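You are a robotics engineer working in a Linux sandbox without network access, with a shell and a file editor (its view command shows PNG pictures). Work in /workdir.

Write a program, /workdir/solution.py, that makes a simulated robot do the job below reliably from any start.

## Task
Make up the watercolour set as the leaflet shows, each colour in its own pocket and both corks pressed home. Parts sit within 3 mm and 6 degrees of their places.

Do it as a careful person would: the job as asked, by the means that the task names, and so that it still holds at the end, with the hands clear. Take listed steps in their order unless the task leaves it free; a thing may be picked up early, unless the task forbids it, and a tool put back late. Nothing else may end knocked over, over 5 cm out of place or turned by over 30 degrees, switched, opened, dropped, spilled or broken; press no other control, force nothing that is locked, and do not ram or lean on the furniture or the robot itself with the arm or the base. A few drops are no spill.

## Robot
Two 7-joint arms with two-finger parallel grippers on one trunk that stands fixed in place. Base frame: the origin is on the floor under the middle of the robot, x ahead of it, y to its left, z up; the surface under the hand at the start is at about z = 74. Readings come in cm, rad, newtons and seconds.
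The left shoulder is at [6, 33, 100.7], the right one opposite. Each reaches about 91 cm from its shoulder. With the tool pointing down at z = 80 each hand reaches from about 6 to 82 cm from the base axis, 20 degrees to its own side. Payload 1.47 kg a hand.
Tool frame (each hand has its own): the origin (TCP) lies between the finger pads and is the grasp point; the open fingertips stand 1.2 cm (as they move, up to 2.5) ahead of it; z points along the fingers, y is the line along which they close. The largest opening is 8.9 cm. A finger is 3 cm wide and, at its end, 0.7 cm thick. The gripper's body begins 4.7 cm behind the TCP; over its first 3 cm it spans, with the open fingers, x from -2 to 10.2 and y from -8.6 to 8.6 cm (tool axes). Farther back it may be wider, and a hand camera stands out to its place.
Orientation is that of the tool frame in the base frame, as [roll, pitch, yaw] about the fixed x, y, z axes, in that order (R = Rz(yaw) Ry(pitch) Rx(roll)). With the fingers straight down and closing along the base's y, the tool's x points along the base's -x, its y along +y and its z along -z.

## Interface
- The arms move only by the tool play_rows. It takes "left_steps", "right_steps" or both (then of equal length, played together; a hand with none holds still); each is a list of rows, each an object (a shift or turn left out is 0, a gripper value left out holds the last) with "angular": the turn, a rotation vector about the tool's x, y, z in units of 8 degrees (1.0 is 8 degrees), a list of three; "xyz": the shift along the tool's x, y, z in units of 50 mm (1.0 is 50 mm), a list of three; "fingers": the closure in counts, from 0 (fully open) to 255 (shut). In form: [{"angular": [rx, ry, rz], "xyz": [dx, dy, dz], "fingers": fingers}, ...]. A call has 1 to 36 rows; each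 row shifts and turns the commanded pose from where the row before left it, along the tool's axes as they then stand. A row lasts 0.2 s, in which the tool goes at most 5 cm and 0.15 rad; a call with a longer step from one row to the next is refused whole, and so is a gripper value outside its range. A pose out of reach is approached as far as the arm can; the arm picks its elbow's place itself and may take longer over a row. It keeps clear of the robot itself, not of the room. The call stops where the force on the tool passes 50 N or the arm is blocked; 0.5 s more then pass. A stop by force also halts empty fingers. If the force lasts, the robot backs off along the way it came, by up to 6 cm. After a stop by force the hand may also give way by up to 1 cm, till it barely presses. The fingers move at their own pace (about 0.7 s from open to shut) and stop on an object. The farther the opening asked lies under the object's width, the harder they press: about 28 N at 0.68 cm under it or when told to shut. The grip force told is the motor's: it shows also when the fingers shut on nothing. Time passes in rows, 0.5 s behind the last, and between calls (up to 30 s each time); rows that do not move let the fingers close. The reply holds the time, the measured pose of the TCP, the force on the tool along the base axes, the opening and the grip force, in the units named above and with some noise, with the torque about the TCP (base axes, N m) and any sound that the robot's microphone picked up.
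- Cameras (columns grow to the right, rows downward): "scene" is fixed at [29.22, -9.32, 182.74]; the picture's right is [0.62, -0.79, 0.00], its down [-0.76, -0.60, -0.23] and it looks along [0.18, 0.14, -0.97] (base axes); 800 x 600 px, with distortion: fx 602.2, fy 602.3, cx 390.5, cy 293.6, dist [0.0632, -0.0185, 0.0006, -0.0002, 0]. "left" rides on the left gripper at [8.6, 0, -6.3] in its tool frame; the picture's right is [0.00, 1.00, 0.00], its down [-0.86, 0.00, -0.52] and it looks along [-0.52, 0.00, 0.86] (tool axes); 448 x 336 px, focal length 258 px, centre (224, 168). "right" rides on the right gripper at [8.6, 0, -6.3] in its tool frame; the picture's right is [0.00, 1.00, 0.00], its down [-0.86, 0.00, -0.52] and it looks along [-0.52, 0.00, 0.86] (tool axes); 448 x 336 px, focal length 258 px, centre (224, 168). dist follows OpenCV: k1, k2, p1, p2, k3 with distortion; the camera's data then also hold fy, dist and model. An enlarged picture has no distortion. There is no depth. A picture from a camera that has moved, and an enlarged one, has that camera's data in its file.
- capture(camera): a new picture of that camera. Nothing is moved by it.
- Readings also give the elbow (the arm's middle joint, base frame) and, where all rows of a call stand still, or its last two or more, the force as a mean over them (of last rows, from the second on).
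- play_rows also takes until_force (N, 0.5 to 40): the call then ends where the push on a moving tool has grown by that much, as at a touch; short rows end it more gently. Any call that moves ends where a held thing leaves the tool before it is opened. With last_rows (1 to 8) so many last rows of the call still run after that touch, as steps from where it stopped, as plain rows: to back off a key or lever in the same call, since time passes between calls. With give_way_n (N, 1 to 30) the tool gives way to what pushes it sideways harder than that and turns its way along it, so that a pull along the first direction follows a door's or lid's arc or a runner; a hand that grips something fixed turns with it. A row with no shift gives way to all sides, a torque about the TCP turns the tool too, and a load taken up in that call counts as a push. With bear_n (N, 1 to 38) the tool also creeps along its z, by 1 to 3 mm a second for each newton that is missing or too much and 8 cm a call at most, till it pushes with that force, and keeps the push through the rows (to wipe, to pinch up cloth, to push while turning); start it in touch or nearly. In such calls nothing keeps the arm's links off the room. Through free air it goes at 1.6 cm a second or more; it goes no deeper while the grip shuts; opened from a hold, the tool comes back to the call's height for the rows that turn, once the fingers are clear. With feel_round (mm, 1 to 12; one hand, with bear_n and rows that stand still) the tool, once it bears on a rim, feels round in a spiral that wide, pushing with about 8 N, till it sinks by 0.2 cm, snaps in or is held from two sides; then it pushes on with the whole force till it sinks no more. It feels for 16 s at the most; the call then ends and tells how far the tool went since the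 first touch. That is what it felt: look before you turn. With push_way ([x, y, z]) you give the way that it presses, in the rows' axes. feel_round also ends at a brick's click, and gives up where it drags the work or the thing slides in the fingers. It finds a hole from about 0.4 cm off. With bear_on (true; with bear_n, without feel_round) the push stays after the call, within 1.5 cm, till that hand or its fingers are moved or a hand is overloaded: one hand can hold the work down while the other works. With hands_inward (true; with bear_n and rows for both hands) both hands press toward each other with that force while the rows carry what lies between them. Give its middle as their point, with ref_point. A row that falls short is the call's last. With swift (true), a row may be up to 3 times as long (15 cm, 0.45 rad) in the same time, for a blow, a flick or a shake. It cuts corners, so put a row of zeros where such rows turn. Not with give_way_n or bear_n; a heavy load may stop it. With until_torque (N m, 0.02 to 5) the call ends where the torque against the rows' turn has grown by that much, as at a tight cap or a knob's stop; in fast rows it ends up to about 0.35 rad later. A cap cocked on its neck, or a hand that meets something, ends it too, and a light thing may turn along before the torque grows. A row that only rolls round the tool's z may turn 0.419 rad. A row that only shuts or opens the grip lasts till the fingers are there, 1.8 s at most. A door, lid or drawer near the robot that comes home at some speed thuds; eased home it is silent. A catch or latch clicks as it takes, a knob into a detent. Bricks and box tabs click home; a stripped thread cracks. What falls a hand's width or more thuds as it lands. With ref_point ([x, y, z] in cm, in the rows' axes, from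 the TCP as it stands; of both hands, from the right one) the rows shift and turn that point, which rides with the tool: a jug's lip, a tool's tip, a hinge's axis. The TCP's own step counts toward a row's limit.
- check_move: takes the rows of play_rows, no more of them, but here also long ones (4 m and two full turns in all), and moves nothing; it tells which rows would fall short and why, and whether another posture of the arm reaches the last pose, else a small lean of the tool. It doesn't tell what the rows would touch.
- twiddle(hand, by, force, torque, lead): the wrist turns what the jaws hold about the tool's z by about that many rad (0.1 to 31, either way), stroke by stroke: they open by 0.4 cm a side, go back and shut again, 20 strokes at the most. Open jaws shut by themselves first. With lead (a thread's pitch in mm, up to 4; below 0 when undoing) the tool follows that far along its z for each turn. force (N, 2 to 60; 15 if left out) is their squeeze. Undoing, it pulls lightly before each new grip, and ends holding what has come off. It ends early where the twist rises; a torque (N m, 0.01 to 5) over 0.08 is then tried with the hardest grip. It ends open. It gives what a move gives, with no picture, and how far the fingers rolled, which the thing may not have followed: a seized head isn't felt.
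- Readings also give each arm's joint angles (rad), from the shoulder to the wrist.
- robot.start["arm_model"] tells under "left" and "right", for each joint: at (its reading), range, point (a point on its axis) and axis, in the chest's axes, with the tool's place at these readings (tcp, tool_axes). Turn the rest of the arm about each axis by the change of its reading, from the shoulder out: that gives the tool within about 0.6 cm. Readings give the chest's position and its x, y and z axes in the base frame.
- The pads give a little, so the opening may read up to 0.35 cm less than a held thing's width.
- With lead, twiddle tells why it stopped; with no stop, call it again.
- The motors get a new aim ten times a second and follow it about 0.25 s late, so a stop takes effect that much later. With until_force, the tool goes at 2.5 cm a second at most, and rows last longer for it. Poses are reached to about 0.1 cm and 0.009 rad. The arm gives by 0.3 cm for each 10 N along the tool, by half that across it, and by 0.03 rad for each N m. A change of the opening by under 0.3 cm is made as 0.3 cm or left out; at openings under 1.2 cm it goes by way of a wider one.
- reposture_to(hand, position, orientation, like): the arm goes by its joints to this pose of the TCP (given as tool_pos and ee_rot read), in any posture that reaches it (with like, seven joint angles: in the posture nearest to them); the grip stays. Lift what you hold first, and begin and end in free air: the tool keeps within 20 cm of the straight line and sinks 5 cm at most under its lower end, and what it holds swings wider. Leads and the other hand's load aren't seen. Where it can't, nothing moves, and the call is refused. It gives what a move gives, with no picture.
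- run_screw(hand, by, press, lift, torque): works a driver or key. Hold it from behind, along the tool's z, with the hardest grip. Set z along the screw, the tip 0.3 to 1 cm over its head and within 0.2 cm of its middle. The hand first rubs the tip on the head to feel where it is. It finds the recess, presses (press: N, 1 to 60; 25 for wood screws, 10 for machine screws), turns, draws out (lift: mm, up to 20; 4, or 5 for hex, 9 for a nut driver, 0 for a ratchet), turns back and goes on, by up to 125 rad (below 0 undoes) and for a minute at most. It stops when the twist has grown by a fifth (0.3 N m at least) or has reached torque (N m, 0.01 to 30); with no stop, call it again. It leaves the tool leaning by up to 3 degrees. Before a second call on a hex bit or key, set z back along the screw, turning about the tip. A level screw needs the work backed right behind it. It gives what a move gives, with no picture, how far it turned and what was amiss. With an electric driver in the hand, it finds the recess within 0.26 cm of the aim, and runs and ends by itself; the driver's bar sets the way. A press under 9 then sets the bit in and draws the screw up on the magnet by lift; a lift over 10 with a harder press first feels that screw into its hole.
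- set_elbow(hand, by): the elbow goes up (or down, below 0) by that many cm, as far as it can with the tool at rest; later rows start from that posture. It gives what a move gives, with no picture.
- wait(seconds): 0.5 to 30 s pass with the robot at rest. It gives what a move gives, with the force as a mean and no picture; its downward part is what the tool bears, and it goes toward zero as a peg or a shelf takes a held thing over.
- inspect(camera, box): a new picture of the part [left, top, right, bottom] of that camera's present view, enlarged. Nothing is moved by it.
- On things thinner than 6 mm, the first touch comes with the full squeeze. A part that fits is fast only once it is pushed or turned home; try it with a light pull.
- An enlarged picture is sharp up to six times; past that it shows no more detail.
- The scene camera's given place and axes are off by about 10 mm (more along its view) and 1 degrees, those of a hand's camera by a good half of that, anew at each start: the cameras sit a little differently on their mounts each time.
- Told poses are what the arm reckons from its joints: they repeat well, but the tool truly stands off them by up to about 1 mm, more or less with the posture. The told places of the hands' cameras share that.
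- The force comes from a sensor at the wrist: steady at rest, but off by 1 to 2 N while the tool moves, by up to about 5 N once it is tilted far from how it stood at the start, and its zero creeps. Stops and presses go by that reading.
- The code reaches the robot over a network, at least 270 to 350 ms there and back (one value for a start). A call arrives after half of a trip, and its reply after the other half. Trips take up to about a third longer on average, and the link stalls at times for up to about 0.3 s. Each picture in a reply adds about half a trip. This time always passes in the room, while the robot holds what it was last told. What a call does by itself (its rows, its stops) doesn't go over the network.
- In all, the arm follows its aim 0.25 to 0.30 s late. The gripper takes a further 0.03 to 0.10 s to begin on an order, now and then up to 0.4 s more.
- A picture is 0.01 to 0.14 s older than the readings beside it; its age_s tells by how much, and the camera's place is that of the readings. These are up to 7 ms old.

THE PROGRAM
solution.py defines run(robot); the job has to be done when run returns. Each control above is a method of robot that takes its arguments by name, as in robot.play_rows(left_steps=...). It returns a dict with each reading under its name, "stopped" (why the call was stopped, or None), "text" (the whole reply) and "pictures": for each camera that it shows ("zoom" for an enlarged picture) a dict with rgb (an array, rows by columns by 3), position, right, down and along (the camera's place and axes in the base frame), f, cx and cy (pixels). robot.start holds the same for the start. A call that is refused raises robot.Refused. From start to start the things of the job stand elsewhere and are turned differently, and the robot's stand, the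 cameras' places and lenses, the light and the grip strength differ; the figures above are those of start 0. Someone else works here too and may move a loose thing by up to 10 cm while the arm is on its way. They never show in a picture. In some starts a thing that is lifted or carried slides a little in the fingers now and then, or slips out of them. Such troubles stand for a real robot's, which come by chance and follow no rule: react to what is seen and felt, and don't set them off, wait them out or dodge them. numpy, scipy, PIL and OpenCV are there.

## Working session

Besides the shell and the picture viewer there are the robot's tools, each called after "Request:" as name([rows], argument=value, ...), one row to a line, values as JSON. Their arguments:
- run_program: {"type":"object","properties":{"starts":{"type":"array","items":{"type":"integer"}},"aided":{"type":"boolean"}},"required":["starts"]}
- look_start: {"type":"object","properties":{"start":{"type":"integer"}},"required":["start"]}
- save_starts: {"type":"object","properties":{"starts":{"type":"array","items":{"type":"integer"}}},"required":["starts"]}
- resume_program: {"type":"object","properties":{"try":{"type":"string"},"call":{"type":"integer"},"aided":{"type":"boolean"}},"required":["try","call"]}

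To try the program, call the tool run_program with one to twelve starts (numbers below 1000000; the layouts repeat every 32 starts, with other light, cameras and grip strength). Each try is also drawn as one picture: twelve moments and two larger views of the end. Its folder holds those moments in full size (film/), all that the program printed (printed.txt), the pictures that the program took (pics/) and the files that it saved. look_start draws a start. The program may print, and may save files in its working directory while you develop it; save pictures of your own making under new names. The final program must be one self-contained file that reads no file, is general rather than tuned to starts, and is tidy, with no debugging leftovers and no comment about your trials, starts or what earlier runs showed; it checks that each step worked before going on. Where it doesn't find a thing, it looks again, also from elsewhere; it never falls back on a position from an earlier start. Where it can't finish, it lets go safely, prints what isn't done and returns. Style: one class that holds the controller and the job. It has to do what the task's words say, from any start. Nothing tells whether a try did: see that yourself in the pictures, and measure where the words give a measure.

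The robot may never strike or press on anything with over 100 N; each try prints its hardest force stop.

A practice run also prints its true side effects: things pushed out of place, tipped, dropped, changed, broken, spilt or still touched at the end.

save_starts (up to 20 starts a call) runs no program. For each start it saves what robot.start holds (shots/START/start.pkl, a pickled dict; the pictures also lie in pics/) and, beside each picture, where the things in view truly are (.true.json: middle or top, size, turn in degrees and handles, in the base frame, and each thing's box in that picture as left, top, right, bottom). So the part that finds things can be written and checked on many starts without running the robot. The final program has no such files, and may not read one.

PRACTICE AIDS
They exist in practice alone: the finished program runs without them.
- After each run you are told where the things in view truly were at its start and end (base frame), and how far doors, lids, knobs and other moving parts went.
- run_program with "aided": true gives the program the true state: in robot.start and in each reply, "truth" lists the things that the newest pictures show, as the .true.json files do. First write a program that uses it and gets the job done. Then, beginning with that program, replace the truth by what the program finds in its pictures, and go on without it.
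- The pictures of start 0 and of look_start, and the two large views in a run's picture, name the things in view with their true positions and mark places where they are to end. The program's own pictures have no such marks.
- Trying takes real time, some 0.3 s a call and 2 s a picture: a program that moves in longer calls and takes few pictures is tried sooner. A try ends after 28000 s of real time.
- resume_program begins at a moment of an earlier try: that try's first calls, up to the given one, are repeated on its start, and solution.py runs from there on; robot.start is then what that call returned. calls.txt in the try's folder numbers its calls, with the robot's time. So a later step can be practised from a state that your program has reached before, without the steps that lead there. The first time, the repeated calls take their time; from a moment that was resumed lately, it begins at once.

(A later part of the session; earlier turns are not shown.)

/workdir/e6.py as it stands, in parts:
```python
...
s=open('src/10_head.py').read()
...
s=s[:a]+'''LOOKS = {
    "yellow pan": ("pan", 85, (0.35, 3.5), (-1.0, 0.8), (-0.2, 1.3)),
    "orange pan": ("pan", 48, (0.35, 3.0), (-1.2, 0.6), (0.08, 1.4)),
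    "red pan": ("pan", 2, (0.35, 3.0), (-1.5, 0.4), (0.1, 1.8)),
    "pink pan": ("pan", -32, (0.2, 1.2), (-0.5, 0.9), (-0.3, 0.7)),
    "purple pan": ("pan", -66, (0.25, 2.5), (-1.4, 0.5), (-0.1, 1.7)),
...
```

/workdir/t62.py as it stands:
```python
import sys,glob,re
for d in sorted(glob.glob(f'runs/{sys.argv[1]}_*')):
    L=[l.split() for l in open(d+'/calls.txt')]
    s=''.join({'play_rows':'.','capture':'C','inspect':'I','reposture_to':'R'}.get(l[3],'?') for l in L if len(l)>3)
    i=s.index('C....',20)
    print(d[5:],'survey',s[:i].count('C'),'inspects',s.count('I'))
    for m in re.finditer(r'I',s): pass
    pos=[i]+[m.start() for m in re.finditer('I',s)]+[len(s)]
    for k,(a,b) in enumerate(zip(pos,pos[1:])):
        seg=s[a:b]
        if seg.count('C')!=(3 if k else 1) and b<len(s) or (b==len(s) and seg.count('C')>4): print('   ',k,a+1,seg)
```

```bash
cd /workdir && cat src/80_job*
```

```text
    # ------------------------------------------------------------------ keeping track

    def observe(self, view, centre, reach):
        """Corrects what is known of the loose things by a picture. Gives the names that it shows."""
        seen, unmoved = set(), list(self.loose.values())
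        sightings = sorted(self.scan(view, centre, reach), key=lambda s: -s["merit"])
        for sighting in sorted(sightings, key=lambda s: all(self.gap(s["pose"], pose) > 1.5 for pose in unmoved)):
            pose = self.level(sighting["pose"])
            if self.shown(view, self.apply(pose, self.top_edges(LOOKS[sighting["label"]][0])[:, :3])).mean() < 0.8:
                continue
            gaps = {name: self.gap(pose, known) for name, known in self.loose.items()}
            fitting = [name for name in (*PARTS, "holder") if self.label(name) == sighting["label"]
                       and name not in (*seen, *self.placed, *self.astray, self.held and self.held[0])]
            name = min(fitting, key=lambda n: gaps.get(n, 11.0), default=None)
            rivals = [other for other, gap in gaps.items() if other != name and gap < 2.5]
            clear = sighting["score"] > (0.55 if name == "holder" else 0.7) and seen.isdisjoint(rivals)
            if name and (gaps.get(name, 9) < 1.5 or (clear and gaps.get(name, 0) < 12)):
                self.loose = {other: known for other, known in self.loose.items() if other not in rivals}
                self.loose[name] = pose
                seen.add(name)
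        return seen

    def hand_for(self, place):
        """The hand that is best placed to look at a spot; while one has a load, that one."""
        if self.held:
            return self.hand
        return min(SIDE, key=lambda h: np.linalg.norm(place[:2] - self.shoulder(h)[:2]) + 10 * (h != self.hand))

    def view_stances(self, hand, place, distance, turns):
        """For each turn from the arm's own direction the safe stance for a picture of a spot with the least tilt."""
        chosen = []
        for turn in turns:
            stances = np.array([self.view_stance(place, distance, self.outward(hand, place) + turn, tilt)
                                for tilt in np.radians(np.arange(0 if distance < 30 else 18, 67, 6))])
            safe = (self.spare_reach(hand, stances) > 1.5) & (self.clearance(stances, 8.9) > 2.5)
            chosen += list(stances[safe & (self.strain(hand, stances) < 0.03)][:1])
        return chosen

    def pictures_from(self, hand, stances):
        for stance in stances:
            self.use(hand, stance)
            if self.travel(hand, stance, opening=None if self.held else 8.9):
                yield self.look(hand)

    def sweep(self, near):
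        """Pictures round a place (if there is one), and then of all the table."""
        spots = [] if near is None else [(*near[:2], turn) for turn in (0.0, 0.9, -0.9)]
        grid = [(x, y, 0.0) for y in (45, 15, -15, -45) for x in (45, 70)]
        for x, y, turn in spots + (grid[::-1] if self.hand == "right" else grid):
            place = np.array([x, y, TABLE])
            hand = self.hand_for(place)
            yield from self.pictures_from(hand, self.view_stances(hand, place, 34, [turn]))

    def look_round(self, place):
        """Close pictures of a spot from all round; where the arm's reach is too short, from the near side."""
        hand = self.hand_for(place)
        for turns in ((-1.7, -0.6, 0.6, 1.7), (-0.9, -0.45, 0, 0.45, 0.9)):
            stances = max((self.view_stances(hand, place, distance, turns) for distance in (21, 25, 29)), key=len)
            if len(stances) > 2:
                break
        return list(self.pictures_from(hand, stances))

    def search(self, name):
        """Looks for a thing that stands on the table, but not where it did. Tells whether it is found."""
        last = self.loose.pop(name, None)
        views = self.sweep(None if last is None else last[:3, 3])
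        if any(name in self.observe(view, self.aim_point(view), 26) for view in views):
            return True
        if name in PARTS:
            self.astray[name] = (self.block if last is None else last)[:3, 3]
        return False

    def examine(self, name, place):
        """The pose of a part that lies near this place in any way, or None if it isn't there."""
        kind, views = self.kind(name), self.look_round(place)
        if len(views) < 2:
            return None
        homes = [(self.seat(name), POCKET_DEPTH[kind])]
        if kind == "brush" and "holder" in self.loose:
            homes.append((self.loose["holder"] @ self.pose(0.6 * UP), POCKET_DEPTH[kind]))
        for home, sunk in homes:
            if np.linalg.norm(home[:2, 3] - place[:2]) < 3 and self.right_way_round(kind, views, home) > -0.2:
                if np.mean([self.stands_at(view, kind, home, sunk) for view in views]) > 0.55:
                    return home
        merit, pose = self.fit_fallen(name, views, place)
        coloured = np.mean([self.has_colour(name, view, pose) for view in views]) >= 0.5
        return pose if coloured and merit > {"jar": 0.42, "cork": 0.45}.get(kind, 0.5) else None

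    def find_astray(self, name):
        """Looks for a part that may lie anyhow. Gives its pose, or None."""
        near, tried = self.astray[name], []
        homes = [self.seat(name)] + [self.loose["holder"]] * (name == "brush" and "holder" in self.loose)

        def places():
            yield from (home[:3, 3] for home in homes if np.linalg.norm(home[:2, 3] - near[:2]) < 2)
            doubtful = []
            for count, view in enumerate(self.sweep(near)):
                doubtful += self.spot_fallen(name, view, self.aim_point(view), 22)
                doubtful.sort(key=lambda item: 0.006 * np.linalg.norm((item[1] - near)[:2]) - item[0])
                while doubtful and doubtful[0][0] > (0.55 if count < 2 else 0.45):
                    yield doubtful.pop(0)[1]

        for place in places():
            if len(tried) < 10 and all(np.linalg.norm(place[:2] - other[:2]) > 1.5 for other in tried):
                tried.append(place)
                pose = self.examine(name, place)
                if pose is not None:
                    return pose
        return None

    def masked(self, view, without=()):
        """The picture without what the load and the things that stand about cover."""
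        view = dict(view, free=view["free"].copy())
        for kind, pose in self.bodies((*without, "block", "socket")):
            self.hide(view, self.apply(pose, self.hull(kind)))
        if self.held:
            self.hide(view, self.apply(view["tool"] @ self.held[1], self.hull(self.kind(self.held[0]))))
        return view

    def locate_block(self, view):
        """Fits the block to a close picture. Tells whether it is still where it was."""
        edges, freedom = self.top_edges("block"), (0.3, 0.3, 0.1, 0.004, 0.004, 0.01)
        wanted = (edges[:, 1] > -6.9) | (abs(edges[:, 0]) > 9.5)     # not over the maker's label
        for name in self.placed:
            wanted &= self.body_distance(edges[:, :3], self.kind(name), self.pose(PARTS[name][1])) > 0.2
        edges = edges[wanted]
        outward = np.c_[edges[:, 4], -edges[:, 3]]
        toward = (np.linalg.inv(self.block) @ self.camera(view))[:2, 3] - edges[:, :2]
        far_wall = ((outward * toward).sum(1) < 0) & (abs(edges[:, :2]) < (14.5, 6.5)).all(1)
        edges[far_wall, :2] -= 0.05 * outward[far_wall]     # there the foot of the chamfer shows most
        view = self.masked(view)
        fits = [self.refine(view, self.level(self.block), edges, freedom, spans) for spans in ((3, 2), (7, 4, 3, 2))]
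        pose, share, _ = max(fits, key=lambda fit: fit[1])
        if share > 0.55:
            self.block = pose
        return share > 0.55

    def search_block(self):
        """Looks for the block round where it was. Tells whether it is found."""
        for view in itertools.islice(self.sweep(self.block[:3, 3]), 3):
            for sighting in self.sight(view, "block", self.block[:2, 3], 14)[:1]:
                self.block = self.level(sighting["pose"])
                return True
        return False

    def locate_holder(self, view):
        """Corrects the holder's place by a close picture of its top, its foot and its hole."""
        pose, (half_x, half_y, _, top) = self.loose["holder"], BODY["holder"]
        camera = (np.linalg.inv(pose) @ self.camera(view))[:3, 3]
        edges = self.facing(np.vstack([self.rectangle(half_x, half_y, 0), self.ring(0.68, top, count=96)]), camera)
        slides = np.array(list(itertools.product(*[np.linspace(-0.9, 0.9, 37)] * 2, [0])))
        fields = self.with_fields(view, pose[:3, 3])["fine"]
        scores = self.agreement(view, fields, pose, np.vstack([self.top_edges("holder"), edges]), slides)
        self.loose["holder"] = self.pose(slides[scores.argmax()]) @ pose

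    def locate_load(self, hand):
        """Measures how the load sits in the fingers, however it may have slid. Tells whether that worked."""
        name, inside = self.held
        around = self.hull(self.kind(name))[:, None] + 0.5 * np.vstack([np.eye(3), -np.eye(3)])
        view = self.look(hand, at=self.apply(self.told_pose(hand) @ inside, around.reshape(-1, 3)))
        return self.fit_load(view)

    def fit_load(self, view):
        """Fits the load to a picture of it, trying all the ways in which it can have slid."""
        name, inside = self.held
        kind, tool = self.kind(name), view["tool"]
        view = dict(view, free=np.ones_like(view["free"]))
        edges = self.load_edges(kind, (np.linalg.inv(tool @ inside) @ self.camera(view))[:3, 3])
        coarse, fine = (np.dstack(self.edge_fields(view["image"], blur, 0.03)) for blur in (1.5, 0.5))

        def score(fields, guess, slides):
            agreement = self.agreement(view, fields, tool @ guess, edges, slides @ tool[:3, :3].T)
            slid = np.linalg.norm((guess - inside)[:3, 3] + slides, axis=1)
            return agreement - 0.04 * slid - 0.5 * np.linalg.norm((guess - inside)[:3, 2])

        sight = (inside - MOUNT)[:3, 3] * (1, 0, 1) / np.linalg.norm((inside - MOUNT)[:3, 3])
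        steps = itertools.product(np.arange(-1.2, 1.21, 0.04), np.arange(-0.12, 0.13, 0.04), np.arange(-1.0, 1.21, 0.2))
        slides = np.array(list(steps)) @ [np.cross(sight, (0, 1, 0)), (0, 1, 0), sight]
        pitch = 0.002 if kind == "cork" else 0.01
        freedom = (0.2, 0.2, 0.2, *((pitch, 0.004) if abs(inside[1, 0]) > 0.7 else (0.004, pitch)),
                   0.01 if kind == "pan" else 0.001)
        pads, fits = self.pose(self.fingertip(self.opening(view["hand"])) * UP), []
        for turn in np.radians([0] if kind == "cork" else np.arange(-12, 13, 3)):
            guess = pads @ self.pose(turn=(0, turn, 0)) @ np.linalg.inv(pads) @ inside
            scores = score(coarse, guess, slides)
            for _ in range(2 if turn else 6):
                slide = slides[scores.argmax()]
                scores[np.linalg.norm(slides - slide, axis=1) < 0.07] = -1
                pose, share, _ = self.refine(view, tool @ self.pose(slide) @ guess, edges, freedom, (4, 3, 2))
                fit = np.linalg.inv(tool) @ pose
                colours = 0.3 * self.ferrule_fits(view, pose) if kind == "brush" else 0.0
                fits.append((score(fine, fit, np.zeros((1, 3)))[0] + share + colours, share, fit))
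        _, share, fit = max(fits, key=lambda item: item[0])
        trusted = share > (0.5 if kind == "brush" else 0.6)
        if trusted:
            self.held = name, fit
        return trusted

    def ferrule_fits(self, view, pose):
        """From -1 to 1, how plainly the held brush's brass lies between its handle and its hair at this pose."""
        def green(*heights):
            pixels = self.project(view, self.apply(pose, [(0.57, 0, z) for z in heights]))
            return np.log(self.sample(view["image"], pixels)[:, 1] + 8).mean()

        return np.clip((green(8.3, 8.8, 9.3) - green(7.4, 7.7, 9.9, 10.2)) / 0.4, -1, 1)

    def stands_at(self, view, kind, pose, sunk=0.0):
        """Whether a picture shows a part of this kind upright at this pose, with its foot hidden so far."""
        camera = (np.linalg.inv(pose) @ self.camera(view))[:3, 3]
        if kind == "brush":
            edges = self.outline(kind, camera)
            edges = edges[(edges[:, 2] > POCKET_DEPTH[kind]) & self.shown(view, self.apply(pose, edges[:, :3]))]
            slides = np.array(list(itertools.product(*[np.linspace(-0.36, 0.36, 13)] * 2, [0])))
            fields = self.with_fields(view, pose[:3, 3])["fine"]
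            return len(edges) > 12 and self.agreement(view, fields, pose, edges, slides).max() > 0.42
        if kind == "cork":      # an open jar's rim has much the same edges
            hue, saturation, _ = self.tint(self.colour(view, pose, self.ring(0.9, BODY[kind][3])))
            if saturation < 0.2 or abs(hue - LOOKS[kind][1]) > 35:
                return False
        edges = self.load_edges(kind, camera)
        freedom = (0.3, 0.3, 0.001, 0.001, 0.001, 0.05 if kind == "pan" else 0.001)
        fit, share, _ = self.refine(view, pose, edges[edges[:, 2] >= sunk], freedom, (4, 3, 2))
        return share > 0.42 and self.gap(fit, pose) < 0.25

    def is_seated(self, view, name):
        return self.stands_at(view, self.kind(name), self.seat(name), POCKET_DEPTH[self.kind(name)])

    def unseat(self, name):
        self.placed.remove(name)
        self.astray[name] = self.seat(name)[:3, 3]

    # ------------------------------------------------------------------ the job

    def holding(self, hand):
        """Whether the load is still in the fingers; if not, it is astray somewhere below them."""
        name, inside = self.held
        width = 2 * BODY[self.kind(name)][0 if abs(inside[1, 0]) > 0.7 else 1]
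        if abs(self.opening(hand) - width + 0.05) < 0.35:
            return True
        self.held = None
        self.astray[name] = self.middle(self.kind(name), self.told_pose(hand) @ inside)
        self.grip(hand, width + 0.8)
        return False

    def take(self, name, hand, stance, inside, width):
        """Comes down to this stance, grips the part and lifts it. Tells whether it is in the hand."""
        rise = np.r_[RISE[self.kind(name)] * UP, 0, 0]
        self.misses[name] += 1
        self.move(hand, stance + rise * 0.8)
        if self.move(hand, stance, step=0.5, until_force=5):
            self.grip(hand, width - 0.8)
            self.held = name, inside
            self.loose.pop(name, None)
            self.astray.pop(name, None)
            if self.holding(hand):
                self.misses[name] = 0
                self.move(hand, stance + rise * 0.6, step=1.5)
                return self.holding(hand)
        self.move(hand, stance + rise)
        return False

    def pick(self, name, plan):
        """Looks at a standing part from just above and takes it. Tells whether it is in the hand."""
        hand, grasp, kind = plan["hand"], plan["grasp"], self.kind(name)
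        expected, sought = self.standing(name), "holder" if name == "brush" else name
        above = self.grasp_stance(expected, grasp, plan["heading"]) + np.r_[RISE[kind] * UP, 0, 0]
        target = self.seat(name) if plan["goal"] is None else plan["goal"]
        self.use(hand, above, self.grasp_stance(target, grasp, plan["put_heading"]))
        if not self.travel(hand, above, grasp["width"] + plan["play"]):
            return False
        view = self.look(hand)
        seen = self.observe(view, expected[:2, 3], 9.0)
        if name == "brush" and sought in self.loose:
            self.locate_holder(view)
        pose = self.standing(name)
        if sought not in seen and not (sought in self.loose and self.stands_at(view, kind, pose)):
            self.search(sought)
            return False
        cost, heading = self.best_heading(hand, name, pose, grasp, plan["play"], (name,), plan["heading"])
        if cost == np.inf or self.gap(pose, expected) > 1.5:
            return False
        stance = self.grasp_stance(pose, grasp, heading)
        turn = self.wrap(heading - self.yaw(pose), np.pi / 2 if kind == "pan" else 4 * np.pi)
        inside = np.linalg.inv(self.tool_pose(stance)) @ pose @ self.pose(turn=turn * UP)
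        inside[1, 3] = 0
        return self.take(name, hand, stance, inside, grasp["width"])

    def carry_stance(self, place, heading):
        """The stance at which the load stands upright with its foot at this place."""
        inside = self.held[1]
        tilt = np.arctan2(inside[0, 2], -inside[2, 2])
        return np.r_[place - self.apply(self.tool_pose((0, 0, 0, heading, tilt)), inside[:3, 3]), heading, tilt]

    def foot_height(self, hand):
        """How high the load's foot is over the table."""
        return (self.told_pose(hand) @ self.held[1])[2, 3] - TABLE

    def let_go(self, hand, play):
        """Opens the fingers by play and lifts them clear of what they held. Gives its pose."""
        name, inside = self.held
        pose, self.held = self.told_pose(hand) @ inside, None
        self.grip(hand, self.opening(hand) + 0.1 + play)
        self.shift(hand, RISE[self.kind(name)] * UP, step=1.5)
        return pose

    def set_down(self, name, hand, stance, play=0.8):
        """Lets the load down till it meets something near this stance, and leaves it there. Gives its pose."""
        self.travel(hand, stance + np.r_[(POCKET_DEPTH[self.kind(name)] + 2) * UP, 0, 0])
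        if self.holding(hand):
            self.touch_down(hand, self.stance[hand][2] - stance[2] + 1.5, 4)
            if self.holding(hand):
                return self.let_go(hand, play)
        return None

    def park(self, name, hand, goal, heading):
        """Stands the load on the table at this pose."""
        pose = self.set_down(name, hand, self.carry_stance(goal[:3, 3], heading))
        if pose is not None and pose[2, 3] < TABLE + 0.4 and name != "brush":
            self.loose[name] = self.level(pose)
        elif pose is not None:
            self.astray[name] = pose[:3, 3]

    def put_aside(self, name, plan):
        """Stands the load on the nearest free spot that the hand reaches; the brush goes back into its holder."""
        hand, grasp = plan["hand"], plan["grasp"]
        goals = [self.upright(*spot, self.outward(hand, spot) - (grasp["turn"] or 0))
                 for spot in self.free_spots(name, self.stance[hand], 40)]
        if name == "brush" and "holder" in self.loose:
            goals.insert(0, self.standing(name))
        for goal in goals:
            cost, heading = self.best_heading(hand, name, goal, grasp, 0.8, (name,))
            if cost < np.inf:
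                return self.park(name, hand, goal, heading)
        return self.park(name, hand, self.level(self.told_pose(hand) @ self.held[1]), self.stance[hand][3])

    def bearing_point(self, hand):
        """Presses the load lightly on what it has met. Gives where it bears, from the middle of its foot."""
        wrenches = []
        for drop in (-0.15, 0.45):
            self.play(hand, [self.tool_pose(self.stance[hand] - np.r_[drop * UP, 0, 0])] * 3, give=1.0)
            wrenches.append([self.readings[hand + "_contact_force"], self.readings[hand + "_moment"]])
        force, moment = np.subtract(*wrenches[::-1])
        moment = 100 * moment - np.cross(self.command[hand][:3, :3] @ self.held[1][:3, 3], force)
        return np.cross(UP, moment) / max(force[2], 3.0)

    def lower_in(self, name, hand):
        """Lowers the load into its seat, easing it off any edge that it meets; else lifts it out again.

        Tells whether it got down.
        """
        kind, floor = self.kind(name), PARTS[name][1][2]
        for _ in range(5):
            self.touch_down(hand, self.foot_height(hand) - floor + 1.5, 12)
            if not self.holding(hand):
                break
            short = self.foot_height(hand) - floor
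            if short < {"cork": 0.45, "brush": 0.7}.get(kind, 0.3):
                return True
            if short > POCKET_DEPTH[kind] + 0.4:
                break
            bearing = self.bearing_point(hand)
            self.shift(hand, 0.25 * UP)
            self.shift(hand, -(0.16 if kind == "brush" else 0.1) * bearing / max(np.linalg.norm(bearing), 0.3))
        self.shift(hand, (POCKET_DEPTH[kind] + 2) * UP, step=1.0)
        return False

    def line_up(self, name, plan):
        """Carries the load to just over its seat, lined up by the camera. Tells whether it is there."""
        hand, kind, heading = plan["hand"], self.kind(name), plan["put_heading"]
        depth = POCKET_DEPTH[kind]
        arrived = self.travel(hand, self.carry_stance(self.seat(name)[:3, 3] + (depth + 2.5) * UP, heading))
        end_on = self.stance[hand][4] > 1.0     # the camera looks along the load and can't measure it
        if not (self.holding(hand) and arrived and (end_on or self.locate_load(hand))):
            return False
        view = self.look(hand)
        if not self.locate_block(view):
            before = self.block
            if self.search_block() and self.holding(hand):
                plan["put_heading"] += self.wrap(self.yaw(self.block) - self.yaw(before)) * (kind == "pan")
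            return False
        if kind == "pan":
            heading += self.wrap(self.yaw(self.block) - self.yaw(view["tool"] @ self.held[1]), np.pi)
        place = self.apply(self.upright(*self.seat(name)[:3, 3], heading), (-0.04, 0, depth + 0.4))
        arrived = self.move(hand, self.carry_stance(place, heading), step=1.0)
        return self.holding(hand) and arrived

    def insert(self, name, plan):
        """Puts the load into its seat and checks it there; if it won't go in, it is stood on the table."""
        hand, kind = plan["hand"], self.kind(name)
        for _ in range(3):
            if self.line_up(name, plan) and self.lower_in(name, hand):
                self.let_go(hand, 2.0 if kind == "brush" else 0.6)
                self.placed.add(name)
                pressed = kind != "cork" or self.press_home(name, hand)
                view = self.look(hand)
                self.locate_block(view)
                if not (pressed and self.is_seated(view, name)):
                    self.unseat(name)
            if not (self.held and self.holding(hand)):
                return
        self.put_aside(name, plan)

    def press_home(self, name, hand):
        """Presses a cork down with the shut fingers. Tells whether it went all the way."""
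        seat, options = self.level(self.block) @ self.pose(PARTS[name][1]), []
        for tilt in np.radians(np.arange(0, 37, 6)):
            grasp = {"turn": None, "tilt": tilt, "height": BODY["cork"][3], "ahead": 1.3 * (tilt > 0), "width": 0.0}
            cost, heading = self.best_heading(hand, name, seat, grasp, 0.0, (name,), self.stance[hand][3])
            options.append((cost + 30 * tilt ** 2, tuple(self.grasp_stance(seat, grasp, heading))))
        stance, back = np.array(min(options)[1]), self.stance[hand]
        self.move(hand, stance + np.r_[3 * UP, 0, 0], opening=0.0, step=1.0)
        for _ in range(3):
            self.move(hand, stance + np.r_[0.7 * UP, 0, 0], step=1.0)
            self.touch_down(hand, 3.5, 35)
            short = self.told_pose(hand)[2, 3] - stance[2]
            if short < 0.3:
                break
        self.shift(hand, 3 * UP, step=1.0)
        self.move(hand, back, opening=5.0, step=1.0)
        return short < 0.3

    def drag(self, name, pose):
        """Draws a part that can't be gripped where it is toward more room. Tells whether that was done."""
        plan, lift = self.plan_drag(name, pose), np.r_[4 * UP, 0, 0]
        if plan is not None:
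            hand, stance, shift = plan
            self.use(hand, stance)
            if self.travel(hand, stance + lift, 0.0) and self.move(hand, stance + lift / 4, step=1.0):
                if self.touch_down(hand, 2.0, 2.5):
                    self.shift(hand, shift, step=0.4, until_force=15)
                self.shift(hand, lift[:3], step=1.0)
                self.loose.pop(name, None)
                self.misses[name], self.astray[name] = 0, self.middle(self.kind(name), pose) + shift
                return True
        if name not in self.loose:
            self.lying[name] = pose
        return False

    def retrieve(self, name):
        """Finds a part that is astray and gets it one move nearer to standing. Tells whether there is hope."""
        self.lying.pop(name, None)
        kind, pose = self.kind(name), self.find_astray(name)
        if pose is None:
            return False
        self.astray[name] = self.middle(kind, pose)
        upright = pose[2, 2] > 0.99
        if upright and np.linalg.norm((pose - self.seat(name))[:3, 3]) < 0.2:
            if kind != "cork" or self.press_home(name, self.hand):
                del self.astray[name]
                self.placed.add(name)
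            return True
        if upright and pose[2, 3] < TABLE + (0.9 if kind == "brush" else 0.3):
            del self.astray[name]
            if kind != "brush":
                self.loose[name] = self.level(pose)
            return True
        plan = (kind == "brush" and self.plan_raising(name, pose)) or self.plan_turn(name, pose)
        if plan is None or self.misses[name] > 1:
            return self.drag(name, pose)
        hand, stance, goal = plan["hand"], plan["stance"], plan["goal"]
        end = self.grasp_stance(self.seat(name), plan["grasp"], plan["put_heading"]) if goal is None else goal
        self.use(hand, stance, end)
        self.lying[name] = pose
        arrived = self.travel(hand, stance + np.r_[RISE[kind] * UP, 0, 0], plan["width"] + plan["play"])
        del self.lying[name]
        if arrived and self.take(name, hand, stance, plan["inside"], plan["width"]):
            if goal is None:
                self.insert(name, plan)
            elif (pose := self.set_down(name, hand, goal, 2.0)) is not None:
                self.astray[name] = self.middle(kind, pose)
        return True

    def transfer(self, name, plan):
        """Takes a standing part to its seat or to the plan's goal. Each try counts against the hand in later plans."""
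        self.tries[name, plan["hand"]] += 1
        if self.pick(name, plan):
            if plan["goal"] is None:
                self.insert(name, plan)
            else:
                self.park(name, plan["hand"], plan["goal"], plan["put_heading"])

    def bring(self, name):
        """Takes one part to its seat, by as many moves and tries as that needs."""
        for _ in range(14):
            if name in self.placed:
                return
            if name in self.astray:
                if not self.retrieve(name):
                    return
            elif self.standing(name) is None:
                if not self.search("holder" if name == "brush" else name) and name == "brush":
                    return
            elif (plan := self.plan(name)) is None or self.misses[name] > 2:
                if name == "brush" or not self.drag(name, self.standing(name)):
                    return
            else:
                self.transfer(name, plan)

    def give_up_load(self):
        """Lets down what the hand still holds, right where it is, and lets go of it."""
        if self.held and self.holding(self.hand):
            self.touch_down(self.hand, self.foot_height(self.hand) + 1.5, 4)
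            self.let_go(self.hand, 1.0)

    def review(self):
        """Looks the set over. A part that isn't seen in its seat counts as astray; a cork vouches for its jar."""
        doubtful = self.placed - {jar for cork, jar in CORKED.items() if cork in self.placed}
        for turn, x in itertools.product((0.0, 0.9, -0.9), (8.0, -6.0)):
            place = self.apply(self.block, (x, 0, BODY["block"][3]))
            hand = self.hand_for(place)
            for view in self.pictures_from(hand, self.view_stances(hand, place, 25, [turn]) if doubtful else ()):
                self.locate_block(view)
                doubtful = {name for name in doubtful if not self.is_seated(view, name)}
        for name in doubtful:
            self.unseat(name)

    def assemble(self):
        """Goes through the leaflet's steps that are still open."""
        for name in PARTS:
            if name not in CORKED or CORKED[name] in self.placed:
                try:
                    self.bring(name)
                except self.robot.Refused as refusal:
                    print(f"A move with the {name} was refused: {refusal}")
                self.give_up_load()

    def run(self):
        try:
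            for hand in SIDE:
                self.get_ready(hand)
            if self.survey():
                self.assemble()
                self.review()
                self.assemble()
            self.use(None)
        except self.robot.Refused as refusal:
            print(f"A move was refused: {refusal}")
        missing = [name for name in PARTS if name not in self.placed]
        print("Not done: " + ", ".join(missing) if missing else "The set is made up.")
```

```bash
cd /workdir && cat src/10_head.py src/20_init.py src/40_motion.py
```

```text
"""Makes up the watercolour set as its leaflet shows.

Lengths are in cm, angles in rad. A pose is a 4 x 4 matrix in the base frame. A thing's own frame
has its origin in the middle of its foot. A stance (x, y, z, heading, tilt) is a pose of a tool:
the hand camera lies toward the heading, and the tilt swings the fingers that way.
"""
import itertools

import cv2
import numpy as np
from scipy.optimize import least_squares
from scipy.spatial.transform import Rotation

TABLE = 74.0
TABLE_EDGE = 30.0       # the table begins about so far ahead
SIDE = {"left": 1, "right": -1}
UP = np.array([0.0, 0.0, 1.0])

# The hand camera in its tool's frame: right, down, along and place.
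MOUNT = np.array([[0, -0.85628, -0.51651, 8.6], [1, 0, 0, 0], [0, -0.51651, 0.85628, -6.3], [0, 0, 0, 1]])

# Per kind: half length, half width, corner radius and height of the body.
BODY = {
    "pan": (1.3, 1.8, 0.0, 1.8),
    "jar": (1.9, 1.9, 1.9, 4.0),
    "cork": (1.62, 1.62, 1.62, 2.1),
    "dish": (2.6, 2.6, 2.6, 1.9),
    "brush": (0.6, 0.6, 0.6, 12.6),
    "holder": (3.0, 3.0, 0.0, 3.0),
    "socket": (1.0, 1.0, 1.0, 1.6),
    "block": (15.0, 7.0, 0.0, 2.6),
}

# The round parts as stacks of cylinders: radius, lower end and upper end.
CYLINDERS = {
    "jar": ((1.88, 0.0, 3.9),),
    "cork": ((1.15, 0.0, 0.9), (1.59, 0.9, 2.1)),
    "dish": ((2.6, 0.0, 1.9),),
    "brush": ((0.58, 0.0, 9.6), (0.5, 9.6, 11.2)),
}

# The leaflet's steps in their order: each part's kind and where its foot belongs on the block.
PARTS = {
    "yellow pan": ("pan", (-11.6, 3.4, 1.8)),
    "orange pan": ("pan", (-7.6, 3.4, 1.8)),
    "red pan": ("pan", (-3.6, 3.4, 1.8)),
    "pink pan": ("pan", (0.4, 3.4, 1.8)),
    "purple pan": ("pan", (-11.6, -3.4, 1.8)),
    "blue pan": ("pan", (-7.6, -3.4, 1.8)),
    "green pan": ("pan", (-3.6, -3.4, 1.8)),
    "black pan": ("pan", (0.4, -3.4, 1.8)),
    "teal jar": ("jar", (5.6, 3.6, 1.8)),
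    "grey jar": ("jar", (11.6, 3.6, 1.8)),
    "first cork": ("cork", (5.6, 3.6, 4.9)),
    "second cork": ("cork", (11.6, 3.6, 4.9)),
    "dish": ("dish", (6.4, -3.6, 1.8)),
    "brush": ("brush", (12.4, -3.6, 1.8)),
}
CORKED = {"first cork": "teal jar", "second cork": "grey jar"}

# What a thing's top looks like beside the table: its kind, hue in degrees (None: no hue), and the
# bounds of its saturation, its lightness and how much lighter its second zone is (natural logs).
LOOKS = {
    "yellow pan": ("pan", 85, (0.35, 3.5), (-1.0, 0.8), (-0.2, 1.3)),
    "orange pan": ("pan", 48, (0.35, 3.0), (-1.2, 0.6), (0.08, 1.4)),
    "red pan": ("pan", 2, (0.35, 3.0), (-1.5, 0.4), (0.1, 1.8)),
    "pink pan": ("pan", -32, (0.2, 1.2), (-0.5, 0.9), (-0.3, 0.7)),
    "purple pan": ("pan", -66, (0.25, 2.5), (-1.4, 0.5), (-0.1, 1.7)),
    "blue pan": ("pan", -108, (0.3, 2.5), (-1.4, 0.5), (0.0, 1.7)),
    "green pan": ("pan", 145, (0.3, 3.0), (-1.4, 0.4), (0.1, 1.7)),
    "black pan": ("pan", None, (0.0, 0.2), (-2.0, 0.1), (0.2, 2.4)),
    "teal jar": ("jar", 180, (0.12, 2.0), (-1.2, 0.9), (-2.6, -0.25)),
    "grey jar": ("jar", None, (0.0, 0.2), (-0.9, 0.6), (-2.6, -0.25)),
    "cork": ("cork", 61, (0.27, 1.1), (-0.8, 0.6), (-0.5, 0.7)),
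    "dish": ("dish", None, (0.0, 0.18), (-0.25, 1.0), (-1.2, -0.06)),
    "holder": ("holder", None, (0.0, 0.45), (-1.0, 0.4), (-2.4, -0.1)),
    "block": ("block", 53, (0.28, 1.1), (-1.0, 0.6), (-1.0, 1.0)),
}

# The leaflet's board: half its width, its height, and how far it leans back for each cm up.
LEAFLET_HALF, LEAFLET_HEIGHT, LEAFLET_LEAN = 21.0, 26.5, 0.505

ARM_LENGTH = 64.6       # shoulder to wrist, all but stretched
POCKET_DEPTH = {"pan": 0.8, "jar": 0.8, "dish": 0.8, "cork": 0.9, "brush": 2.4}
GRIP_HEIGHT = {"pan": 0.95, "jar": 1.6, "dish": 0.95, "cork": 1.1, "brush": 6.4}
RISE = {"pan": 5.0, "jar": 5.0, "dish": 5.0, "cork": 5.0, "brush": 8.0}
MOST_TILT = {"pan": 30, "jar": 42, "dish": 30, "cork": 24, "brush": 42}
LOW_TILTS = np.radians(np.arange(-33, 52, 6))       # with the fingertips at the table, the hand clears it at these


class WatercolourJob:
    """Finds the parts with the hand cameras and puts them into the block, one at a time."""

    def __init__(self, robot):
        self.robot = robot
        self.readings = dict(robot.start)
        self.bias = {hand: np.zeros(3) for hand in SIDE}   # the camera's reckoning less the arm's
        self.command = {hand: self.told_pose(hand) for hand in SIDE}
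        self.stance = {}
        self.home_angles = {}
        self.told_offset = {hand: self.camera_offset(hand) for hand in SIDE}
        self.mount_error = {hand: np.eye(4) for hand in SIDE}
        self.table_colour = {}
        self.block = None
        self.leaflet = None
        self.table_outline = None
        self.loose = {}         # name: pose, of what stands on the table
        self.astray = {}        # name: where it was last, of the parts that may lie anyhow
        self.lying = {}         # name: pose, of those that were found but couldn't be taken
        self.misses = dict.fromkeys(PARTS, 0)       # grips in a row that came to nothing
        self.tries = dict.fromkeys(itertools.product(PARTS, SIDE), 0)
        self.placed = set()
        self.held = None        # name and pose in the tool's frame
        self.hand = None        # the hand that is out over the table

    # ------------------------------------------------------------------ moving

    def call(self, control, **arguments):
        reply = getattr(self.robot, control)(**arguments)
        self.readings.update(reply)
        return reply

    def told_pose(self, hand):
        turn = Rotation.from_euler("xyz", self.readings[hand + "_ee_rot"]).as_rotvec()
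        return self.pose(self.readings[hand + "_tool_pos"] + self.bias[hand], turn)

    def opening(self, hand):
        return self.readings[hand + "_opening"]

    @staticmethod
    def fingertip(opening):
        """How far the fingertips stand ahead of the TCP at this opening."""
        return np.sqrt(5.5 ** 2 - (opening / 2 - 0.9) ** 2) - 3.0

    @staticmethod
    def counts(opening):
        return int(np.clip(round(255 * (1 - opening / 8.9)), 0, 255))

    @staticmethod
    def between(stances, step, turn):
        """The way through these stances in steps of at most step cm and turn rad, without the first."""
        way = []
        for a, b in itertools.pairwise(np.array(stances, float)):
            count = int(max(np.linalg.norm((b - a)[:3]) / step, np.linalg.norm((b - a)[3:]) / turn)) + 1
            way += list(np.linspace(a, b, count + 1)[1:])
        return way

    @staticmethod
    def turn_between(a, b):
        """The rotation vector, in the axes of pose a, that leads to pose b."""
        return Rotation.from_matrix(a[:3, :3].T @ b[:3, :3]).as_rotvec()

    def play(self, hand, poses, opening=None, give=0.4, **options):
        """Plays rows through these poses. Tells whether the call ran through and the tool got within give."""
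        start = self.command[hand]
        shift, turn = (np.linalg.inv(start) @ poses[0])[:3, 3], self.turn_between(start, poses[0])
        count = int(max(np.linalg.norm(shift) / 4.9, np.linalg.norm(turn) / 0.145)) + 1
        poses = [start @ self.pose(shift * k / count, turn * k / count) for k in range(1, count)] + poses
        for first in range(0, len(poses), 36):
            chain = [self.command[hand]] + poses[first:first + 36]
            rows = [{"xyz": ((np.linalg.inv(a) @ b)[:3, 3] / 5).tolist(),
                     "angular": (np.degrees(self.turn_between(a, b)) / 8).tolist()}
                    for a, b in itertools.pairwise(chain)]
            if opening is not None:
                rows[0]["fingers"] = self.counts(opening)
            stopped = self.call("play_rows", **{hand + "_steps": rows}, **options)["stopped"]
            told = self.told_pose(hand)
            if stopped or np.linalg.norm(told[:3, 3] - chain[-1][:3, 3]) > give:
                self.resume_from(hand, told, chain, "until_force" in options and "as was asked" in str(stopped))
                return False
            self.command[hand] = chain[-1]
        return True

    def resume_from(self, hand, told, chain, on_line):
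        """After a call that ended early, takes the commanded pose to be where the tool got."""
        place, way = told[:3, 3], (chain[-1] - chain[0])[:3, 3]
        if on_line:
            place = chain[0][:3, 3] + way * ((place - chain[0][:3, 3]) @ way) / (way @ way)
        if max(np.linalg.norm(self.turn_between(chain[0], pose)) for pose in chain) < 0.001:
            self.stance[hand] = np.r_[place, self.stance[hand][3:]]
            self.command[hand] = self.pose(place - chain[0][:3, 3]) @ chain[0]
        else:
            outward = self.outward(hand, place)
            heading = outward + self.wrap(np.arctan2(told[0, 1], -told[1, 1]) - outward)
            self.stance[hand], self.command[hand] = np.r_[place, heading, np.arctan2(told[2, 0], -told[2, 2])], told

    def move(self, hand, *stances, step=4.0, **options):
        """Moves the tool in straight lines through these stances."""
        way = self.between([self.stance[hand], *stances], step, 0.13)
        if not self.play(hand, [self.tool_pose(stance) for stance in way], **options):
            return False
        self.stance[hand] = way[-1]
        return True

    def shift(self, hand, by, **options):
        return self.move(hand, self.stance[hand] + np.r_[by, 0, 0], **options)

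    def grip(self, hand, opening):
        self.call("play_rows", **{hand + "_steps": [{"fingers": self.counts(opening)}]})

    def touch_down(self, hand, depth, force):
        """Lowers the tool gently by up to depth. Tells whether it met something."""
        return not self.shift(hand, -depth * UP, step=0.12, until_force=force)

    def joint_frames(self, hand, angles):
        """The tool's pose, and each joint's axis with a point on it, at these joint angles."""
        model = self.robot.start["arm_model"][hand]
        frame, points, axes = self.pose(self.robot.start["chest position"]), [], []
        for axis, point, reading, angle in zip(model["axis"], model["point"], model["at"], angles):
            points.append(self.apply(frame, point))
            axes.append(frame[:3, :3] @ axis)
            turn = self.pose(turn=np.multiply(axis, angle - reading))
            turn[:3, 3] = point - turn[:3, :3] @ point
            frame = frame @ turn
        tool = self.pose(model["tcp"])
        tool[:3, :3] = np.transpose(model["tool_axes"])
        return frame @ tool, np.array(points), np.array(axes)

    def ease(self, hand, angles, stances):
        """Follows these stances as the arm does, by the least joint motion. Gives the least room that the
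        joints keep to their ends, to a folded elbow and to a straight wrist."""
        low, high = np.transpose(self.robot.start["arm_model"][hand]["range"])
        low[5], high[3], least = 0.0, 3.0, np.inf
        for stance in self.between(stances, 3.0, 0.1):
            goal, (tool, points, axes) = self.tool_pose(stance), self.joint_frames(hand, angles)
            slopes = np.vstack([np.cross(axes, tool[:3, 3] - points).T / 100, axes.T])
            error = np.r_[(goal - tool)[:3, 3] / 100, tool[:3, :3] @ self.turn_between(tool, goal)]
            angles = angles + slopes.T @ np.linalg.solve(slopes @ slopes.T + 1e-4 * np.eye(6), error)
            least = min(least, *(angles - low), *(high - angles))
        return least

    def shoulder(self, hand):
        return np.add(self.robot.start["chest position"], self.robot.start["arm_model"][hand]["point"][0])

    def home(self, hand):
        return np.array([50.0, 48.0 * SIDE[hand], 108.0, 0.0, 0.0])

    def take_posture(self, hand, swing):
        """Takes the arm home by its joints, with the elbow swung outward by so much from straight up."""
        goal = self.tool_pose(self.home(hand))

        def misfit(angles):
            tool, points, _ = self.joint_frames(hand, angles)
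            arm, elbow = points[4] - points[0], points[3] - points[0]
            outward = np.cross(UP, arm) * SIDE[hand]
            upward = np.cross(arm, outward) * SIDE[hand] / np.linalg.norm(arm)
            swung = np.arctan2(elbow @ outward, elbow @ upward)
            return np.r_[tool[:3, 3] - goal[:3, 3], 10 * (tool - goal)[:3, :3].ravel(), 10 * (swung - swing)]

        like = self.home_angles[hand] = least_squares(misfit, [-1.5, 0.6, 1.6, 1.7, -0.5, 1.4, 0.3]).x
        try:
            self.call("reposture_to", hand=hand, position=goal[:3, 3].tolist(), like=like.tolist(),
                      orientation=Rotation.from_matrix(goal[:3, :3]).as_euler("xyz").tolist())
        except self.robot.Refused:
            return False
        self.command[hand], self.stance[hand] = goal, self.home(hand)
        return True

    def get_ready(self, hand):
        """Lifts the tool well clear of everything and takes it home, in a posture that leaves all joints room."""
        start = self.told_pose(hand)
        self.command[hand], self.stance[hand] = start, np.array([45, 40 * SIDE[hand], 110, 0, 0.0])
        corners = [(*start[:3, 3], 0, 0), (*start[:2, 3], 110, 0, 0), self.stance[hand]]
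        self.play(hand, [self.pose(s[:3] - start[:3, 3]) @ start for s in self.between(corners, 4.0, 1.0)])
        for swing in (0.6, 0.3, 0.6, 0.8, 0.6, 0.15, 0.6):
            if self.take_posture(hand, swing) and swing == 0.6:
                return
        self.move(hand, self.home(hand))

    def use(self, hand, *stances):
        """Makes this the hand that is out over the table (None: neither), in a fit posture for these stances."""
        if self.hand not in (None, hand):
            other = self.hand
            self.travel(other, self.home(other))
            if self.readings[other + "_joint angles"][1] < 0.2:
                self.get_ready(other)
        self.hand = hand
        if stances and not self.held:
            now = self.ease(hand, self.readings[hand + "_joint angles"], [self.stance[hand], *stances])
            if now < 0.2 and self.ease(hand, self.home_angles[hand], [self.home(hand), *stances]) > now + 0.1:
                self.get_ready(hand)

    def travel(self, hand, goal, opening=None):
        """Takes the tool to a stance along a way that keeps it and its load clear of everything."""
        for last_try in (bool(self.held), True):
            way = self.find_way(hand, self.stance[hand], np.array(goal), max(self.opening(hand), opening or 0))
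            if way is not None and self.move(hand, *way, opening=opening, step=3.0 if self.held else 4.5):
                return True
            if last_try:
                return False
            self.get_ready(hand)

    def look(self, hand, at=None):
        """A picture from the hand's camera; with at, enlarged to just take in these points."""
        if at is None:
            view = self.as_view(hand, self.call("capture", camera=hand)["pictures"][hand])
            self.bias[hand] += 0.3 * (view["tool"] - self.told_pose(hand))[:3, 3]
            off = (view["tool"] - self.command[hand])[:3, 3]
            off -= 0.6 * np.clip(off, -0.08, 0.08)
            self.command[hand] = self.pose(off) @ self.command[hand]
            self.stance[hand] = self.stance[hand] + np.r_[off, 0, 0]
            return view
        lens = self.robot.start["pictures"][hand]
        local = self.apply(np.linalg.inv(self.told_pose(hand) @ MOUNT @ self.mount_error[hand]), at)
        pixels = local[:, :2] / local[:, 2:] * lens["f"] + (lens["cx"], lens["cy"])
        size = np.array(lens["rgb"].shape[1::-1])
        half = size * min(0.5, ((np.ptp(pixels, axis=0) / 2 + 16) / size).max())
        middle = np.clip((pixels.min(0) + pixels.max(0)) / 2, half, size - half)
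        box = np.r_[middle - half, middle + half].round().astype(int).tolist()
        return self.as_view(hand, self.call("inspect", camera=hand, box=box)["pictures"]["zoom"])
```

```bash
cd /workdir && ls runs/033_start412/pics | grep png | tr '\n' ' '; echo; sed -n 1,8p runs/033_start412/calls.txt | cut -c1-300; wc -l runs/033_start412/calls.txt; python3 t62.py 033; cat t68.py; cat dev.py
```

```text
000_left.png 000_right.png 000_scene.png 008_left.png 010_left.png 013_left.png 016_left.png 020_right.png 022_right.png 025_right.png 027_right.png 030_right.png 032_right.png 035_right.png 037_right.png 040_right.png 047_left.png 049_left.png 052_left.png 054_left.png 057_left.png 060_left.png 067_zoom.png 068_left.png 075_left.png 077_left.png 085_zoom.png 086_left.png 092_left.png 094_left.png 101_zoom.png 102_left.png 120_left.png 122_left.png 129_zoom.png 130_left.png 136_left.png 139_left.png 145_zoom.png 146_left.png 152_left.png 154_left.png 161_zoom.png 162_left.png 168_left.png 170_left.png 177_zoom.png 178_left.png 184_left.png 186_left.png 193_zoom.png 194_left.png 199_left.png 203_right.png 209_zoom.png 210_right.png 221_right.png 223_right.png 230_zoom.png 231_right.png 236_right.png 239_right.png 245_zoom.png 246_right.png 257_right.png 259_right.png 266_zoom.png 267_right.png 278_right.png 280_right.png 286_zoom.png 287_right.png 292_right.png 295_right.png 301_zoom.png 302_right.png 307_right.png 310_right.png 
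1 2.4 s play_rows
2 6.9 s reposture_to
3 9.8 s play_rows
4 14.3 s reposture_to
5 16.6 s play_rows
6 16.9 s capture
7 19.3 s play_rows
8 19.6 s capture
271 runs/033_start412/calls.txt
033_start385 survey 18 inspects 14
    0 46 C......C.C.C.C.C.C.....
033_start392 survey 19 inspects 14
    3 88 IC....C.C......C.C.C.C.C.C.....
    9 192 IC....C.C..........R.C.....
033_start393 survey 25 inspects 14
033_start395 survey 18 inspects 14
    0 46 C......C.C.C.C.C.C.....
    7 160 IC....C.C......C.C.C.C.C.C.......C.C.C.C.C.C.....
033_start396 survey 25 inspects 14
033_start398 survey 25 inspects 14
033_start400 survey 18 inspects 14
033_start403 survey 25 inspects 14
    9 205 IC....C.C......C.C.C.C.C.C.....
033_start405 survey 18 inspects 14
    3 81 IC....C..R.C..........C.....
    6 138 IC....C.C..........C.....
033_start409 survey 18 inspects 14
033_start412 survey 18 inspects 14
033_start414 survey 18 inspects 14
    0 46 C......C.C.C.C.C.C.....
import sys,glob,re,cv2,numpy as np
"for each grip followed by a search: the picture before the grip and the one before the next grip"
ims=[]
for run in sys.argv[1:]:
    d='runs/'+run;L=[l.split() for l in open(d+'/calls.txt')]
    s=''.join({'play_rows':'.','capture':'C','inspect':'I','reposture_to':'R'}.get(l[3],'?') for l in L if len(l)>3)
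    pics=sorted(f for f in glob.glob(d+'/pics/*.png') if '/000_' not in f);idx=[i for i,c in enumerate(s) if c in 'CI'];assert len(pics)==len(idx)
    for m in re.finditer(r'C(\.{6,8})C((\.{1,2}C){3,})',s):
        row=[pics[idx.index(m.start())],pics[idx.index(m.end(1))],pics[idx.index(m.end()-1)]];print(run,m.start()+1,len(m[1]))
        r=[cv2.resize(cv2.imread(f),(300,225)) for f in row];cv2.putText(r[0],f'{run[4:]} {m.start()+1} n{len(m[1])}',(3,16),0,.55,(0,255,255),2);ims.append(np.hstack(r))
ims+=[0*ims[0]]*(len(ims)%2)
cv2.imwrite('/tmp/s.png',np.vstack([np.hstack(ims[i:i+2]) for i in range(0,len(ims),2)]))
import numpy as np,cv2,pickle,glob,json,time,types
np.set_printoptions(suppress=True,precision=2,linewidth=220)
def load(files=None,stub=''):
    import os
    src=''.join(open(f).read() for f in (files or sorted(glob.glob('/workdir/src/*.py'))))
    m=types.ModuleType('sol');exec(compile(src,'sol','exec'),m.__dict__);return m
class Log:
    def __init__(s,d,m=None):
        s.L=pickle.load(open(f'/workdir/runs/{d}/log.pkl','rb'));s.m=m or load();s.start=s.L[0]['reply']
    def pics(s,control=None): return [e['n'] for e in s.L[1:] if e['control'] in ((control,) if control else ('capture','inspect'))]
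    def at(s,n):
        "job state and view of call n"
        J=s.m.WatercolourJob(types.SimpleNamespace(start=s.start));e=s.L[n]
        for x in s.L[1:n]: J.readings.update(x['reply'])
        vars(J).update(pickle.loads(pickle.dumps(e['state'])))
        p=dict(list(e['reply']['pictures'].values())[0]);p['rgb']=cv2.imdecode(p['rgb'],1)
        v=J.as_view(e['args']['camera'],p);v['rgb']=p['rgb'];v['truth']=e['reply'].get('truth') or []
        return J,v
def truth_of(v,key,near=None):
    ts=[t for t in v['truth'] if key in t['name']]
    if near is not None: ts.sort(key=lambda t:np.linalg.norm(np.array(t['centre'][:2])-near[:2]))
    return ts[0] if ts else None
def draw(J,v,pts=(),z=2,mask=False):
    im=v['rgb'].copy()
    if mask: im[v['free']==0]//=2
    im=cv2.resize(im,None,fx=z,fy=z,interpolation=cv2.INTER_CUBIC)
    for P,c in pts:
        for p in (J.project(v,P) if P.shape[-1]==3 else P): cv2.circle(im,tuple(int(round(x*16)) for x in np.clip((p+.5)*z-.5,-999,9999)),14,c,-1,cv2.LINE_AA,4)
    return im
def sheet(ims,cols,name='/tmp/s.png'):
    ims=list(ims)+[np.zeros_like(ims[0])]*(-len(ims)%cols)
    cv2.imwrite(name,np.vstack([np.hstack(ims[i:i+cols]) for i in range(0,len(ims),cols)])[...,::-1])
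```

```bash
cd /workdir && python3 -c "
import cv2,numpy as np
d='runs/033_start412/pics/'
fs=['278_right','280_right','286_zoom','287_right','292_right','295_right','302_right','307_right','310_right']
ims=[cv2.resize(cv2.imread(d+f+'.png'),(560,420),interpolation=cv2.INTER_CUBIC) for f in fs]
for i,f in zip(ims,fs): cv2.putText(i,f,(3,16),0,.55,(0,255,255),2)
cv2.imwrite('/tmp/s.png',np.vstack([np.hstack(ims[i:i+3]) for i in range(0,9,3)]))
"; tail -45 runs/033_start412/calls.txt | tr '\n' ';'
```

```text
227 445.5 s inspect;228 446.1 s capture;229 447.7 s play_rows;230 452.1 s play_rows;231 453.8 s play_rows;232 455.5 s play_rows;233 456.8 s play_rows;234 458.2 s play_rows;235 464.1 s play_rows;236 465.8 s play_rows;237 467.0 s play_rows;238 467.4 s capture;239 470.6 s play_rows;240 471.0 s capture;241 472.4 s play_rows;242 475.1 s play_rows;243 476.9 s play_rows;244 478.4 s play_rows;245 480.5 s play_rows;246 480.8 s inspect;247 481.7 s capture;248 483.4 s play_rows;249 486.8 s play_rows;250 488.1 s play_rows;251 489.7 s play_rows;252 490.0 s capture;253 493.2 s play_rows;254 493.5 s capture;255 495.2 s play_rows;256 498.7 s play_rows;257 499.9 s play_rows;258 501.6 s play_rows;259 504.5 s play_rows;260 504.8 s inspect;261 505.6 s capture;262 507.3 s play_rows;263 514.0 s play_rows;264 515.2 s play_rows;265 517.3 s play_rows;266 517.6 s capture;267 520.4 s play_rows;268 520.7 s capture;269 524.8 s play_rows;270 526.5 s play_rows;271 528.9 s reposture_to;
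```

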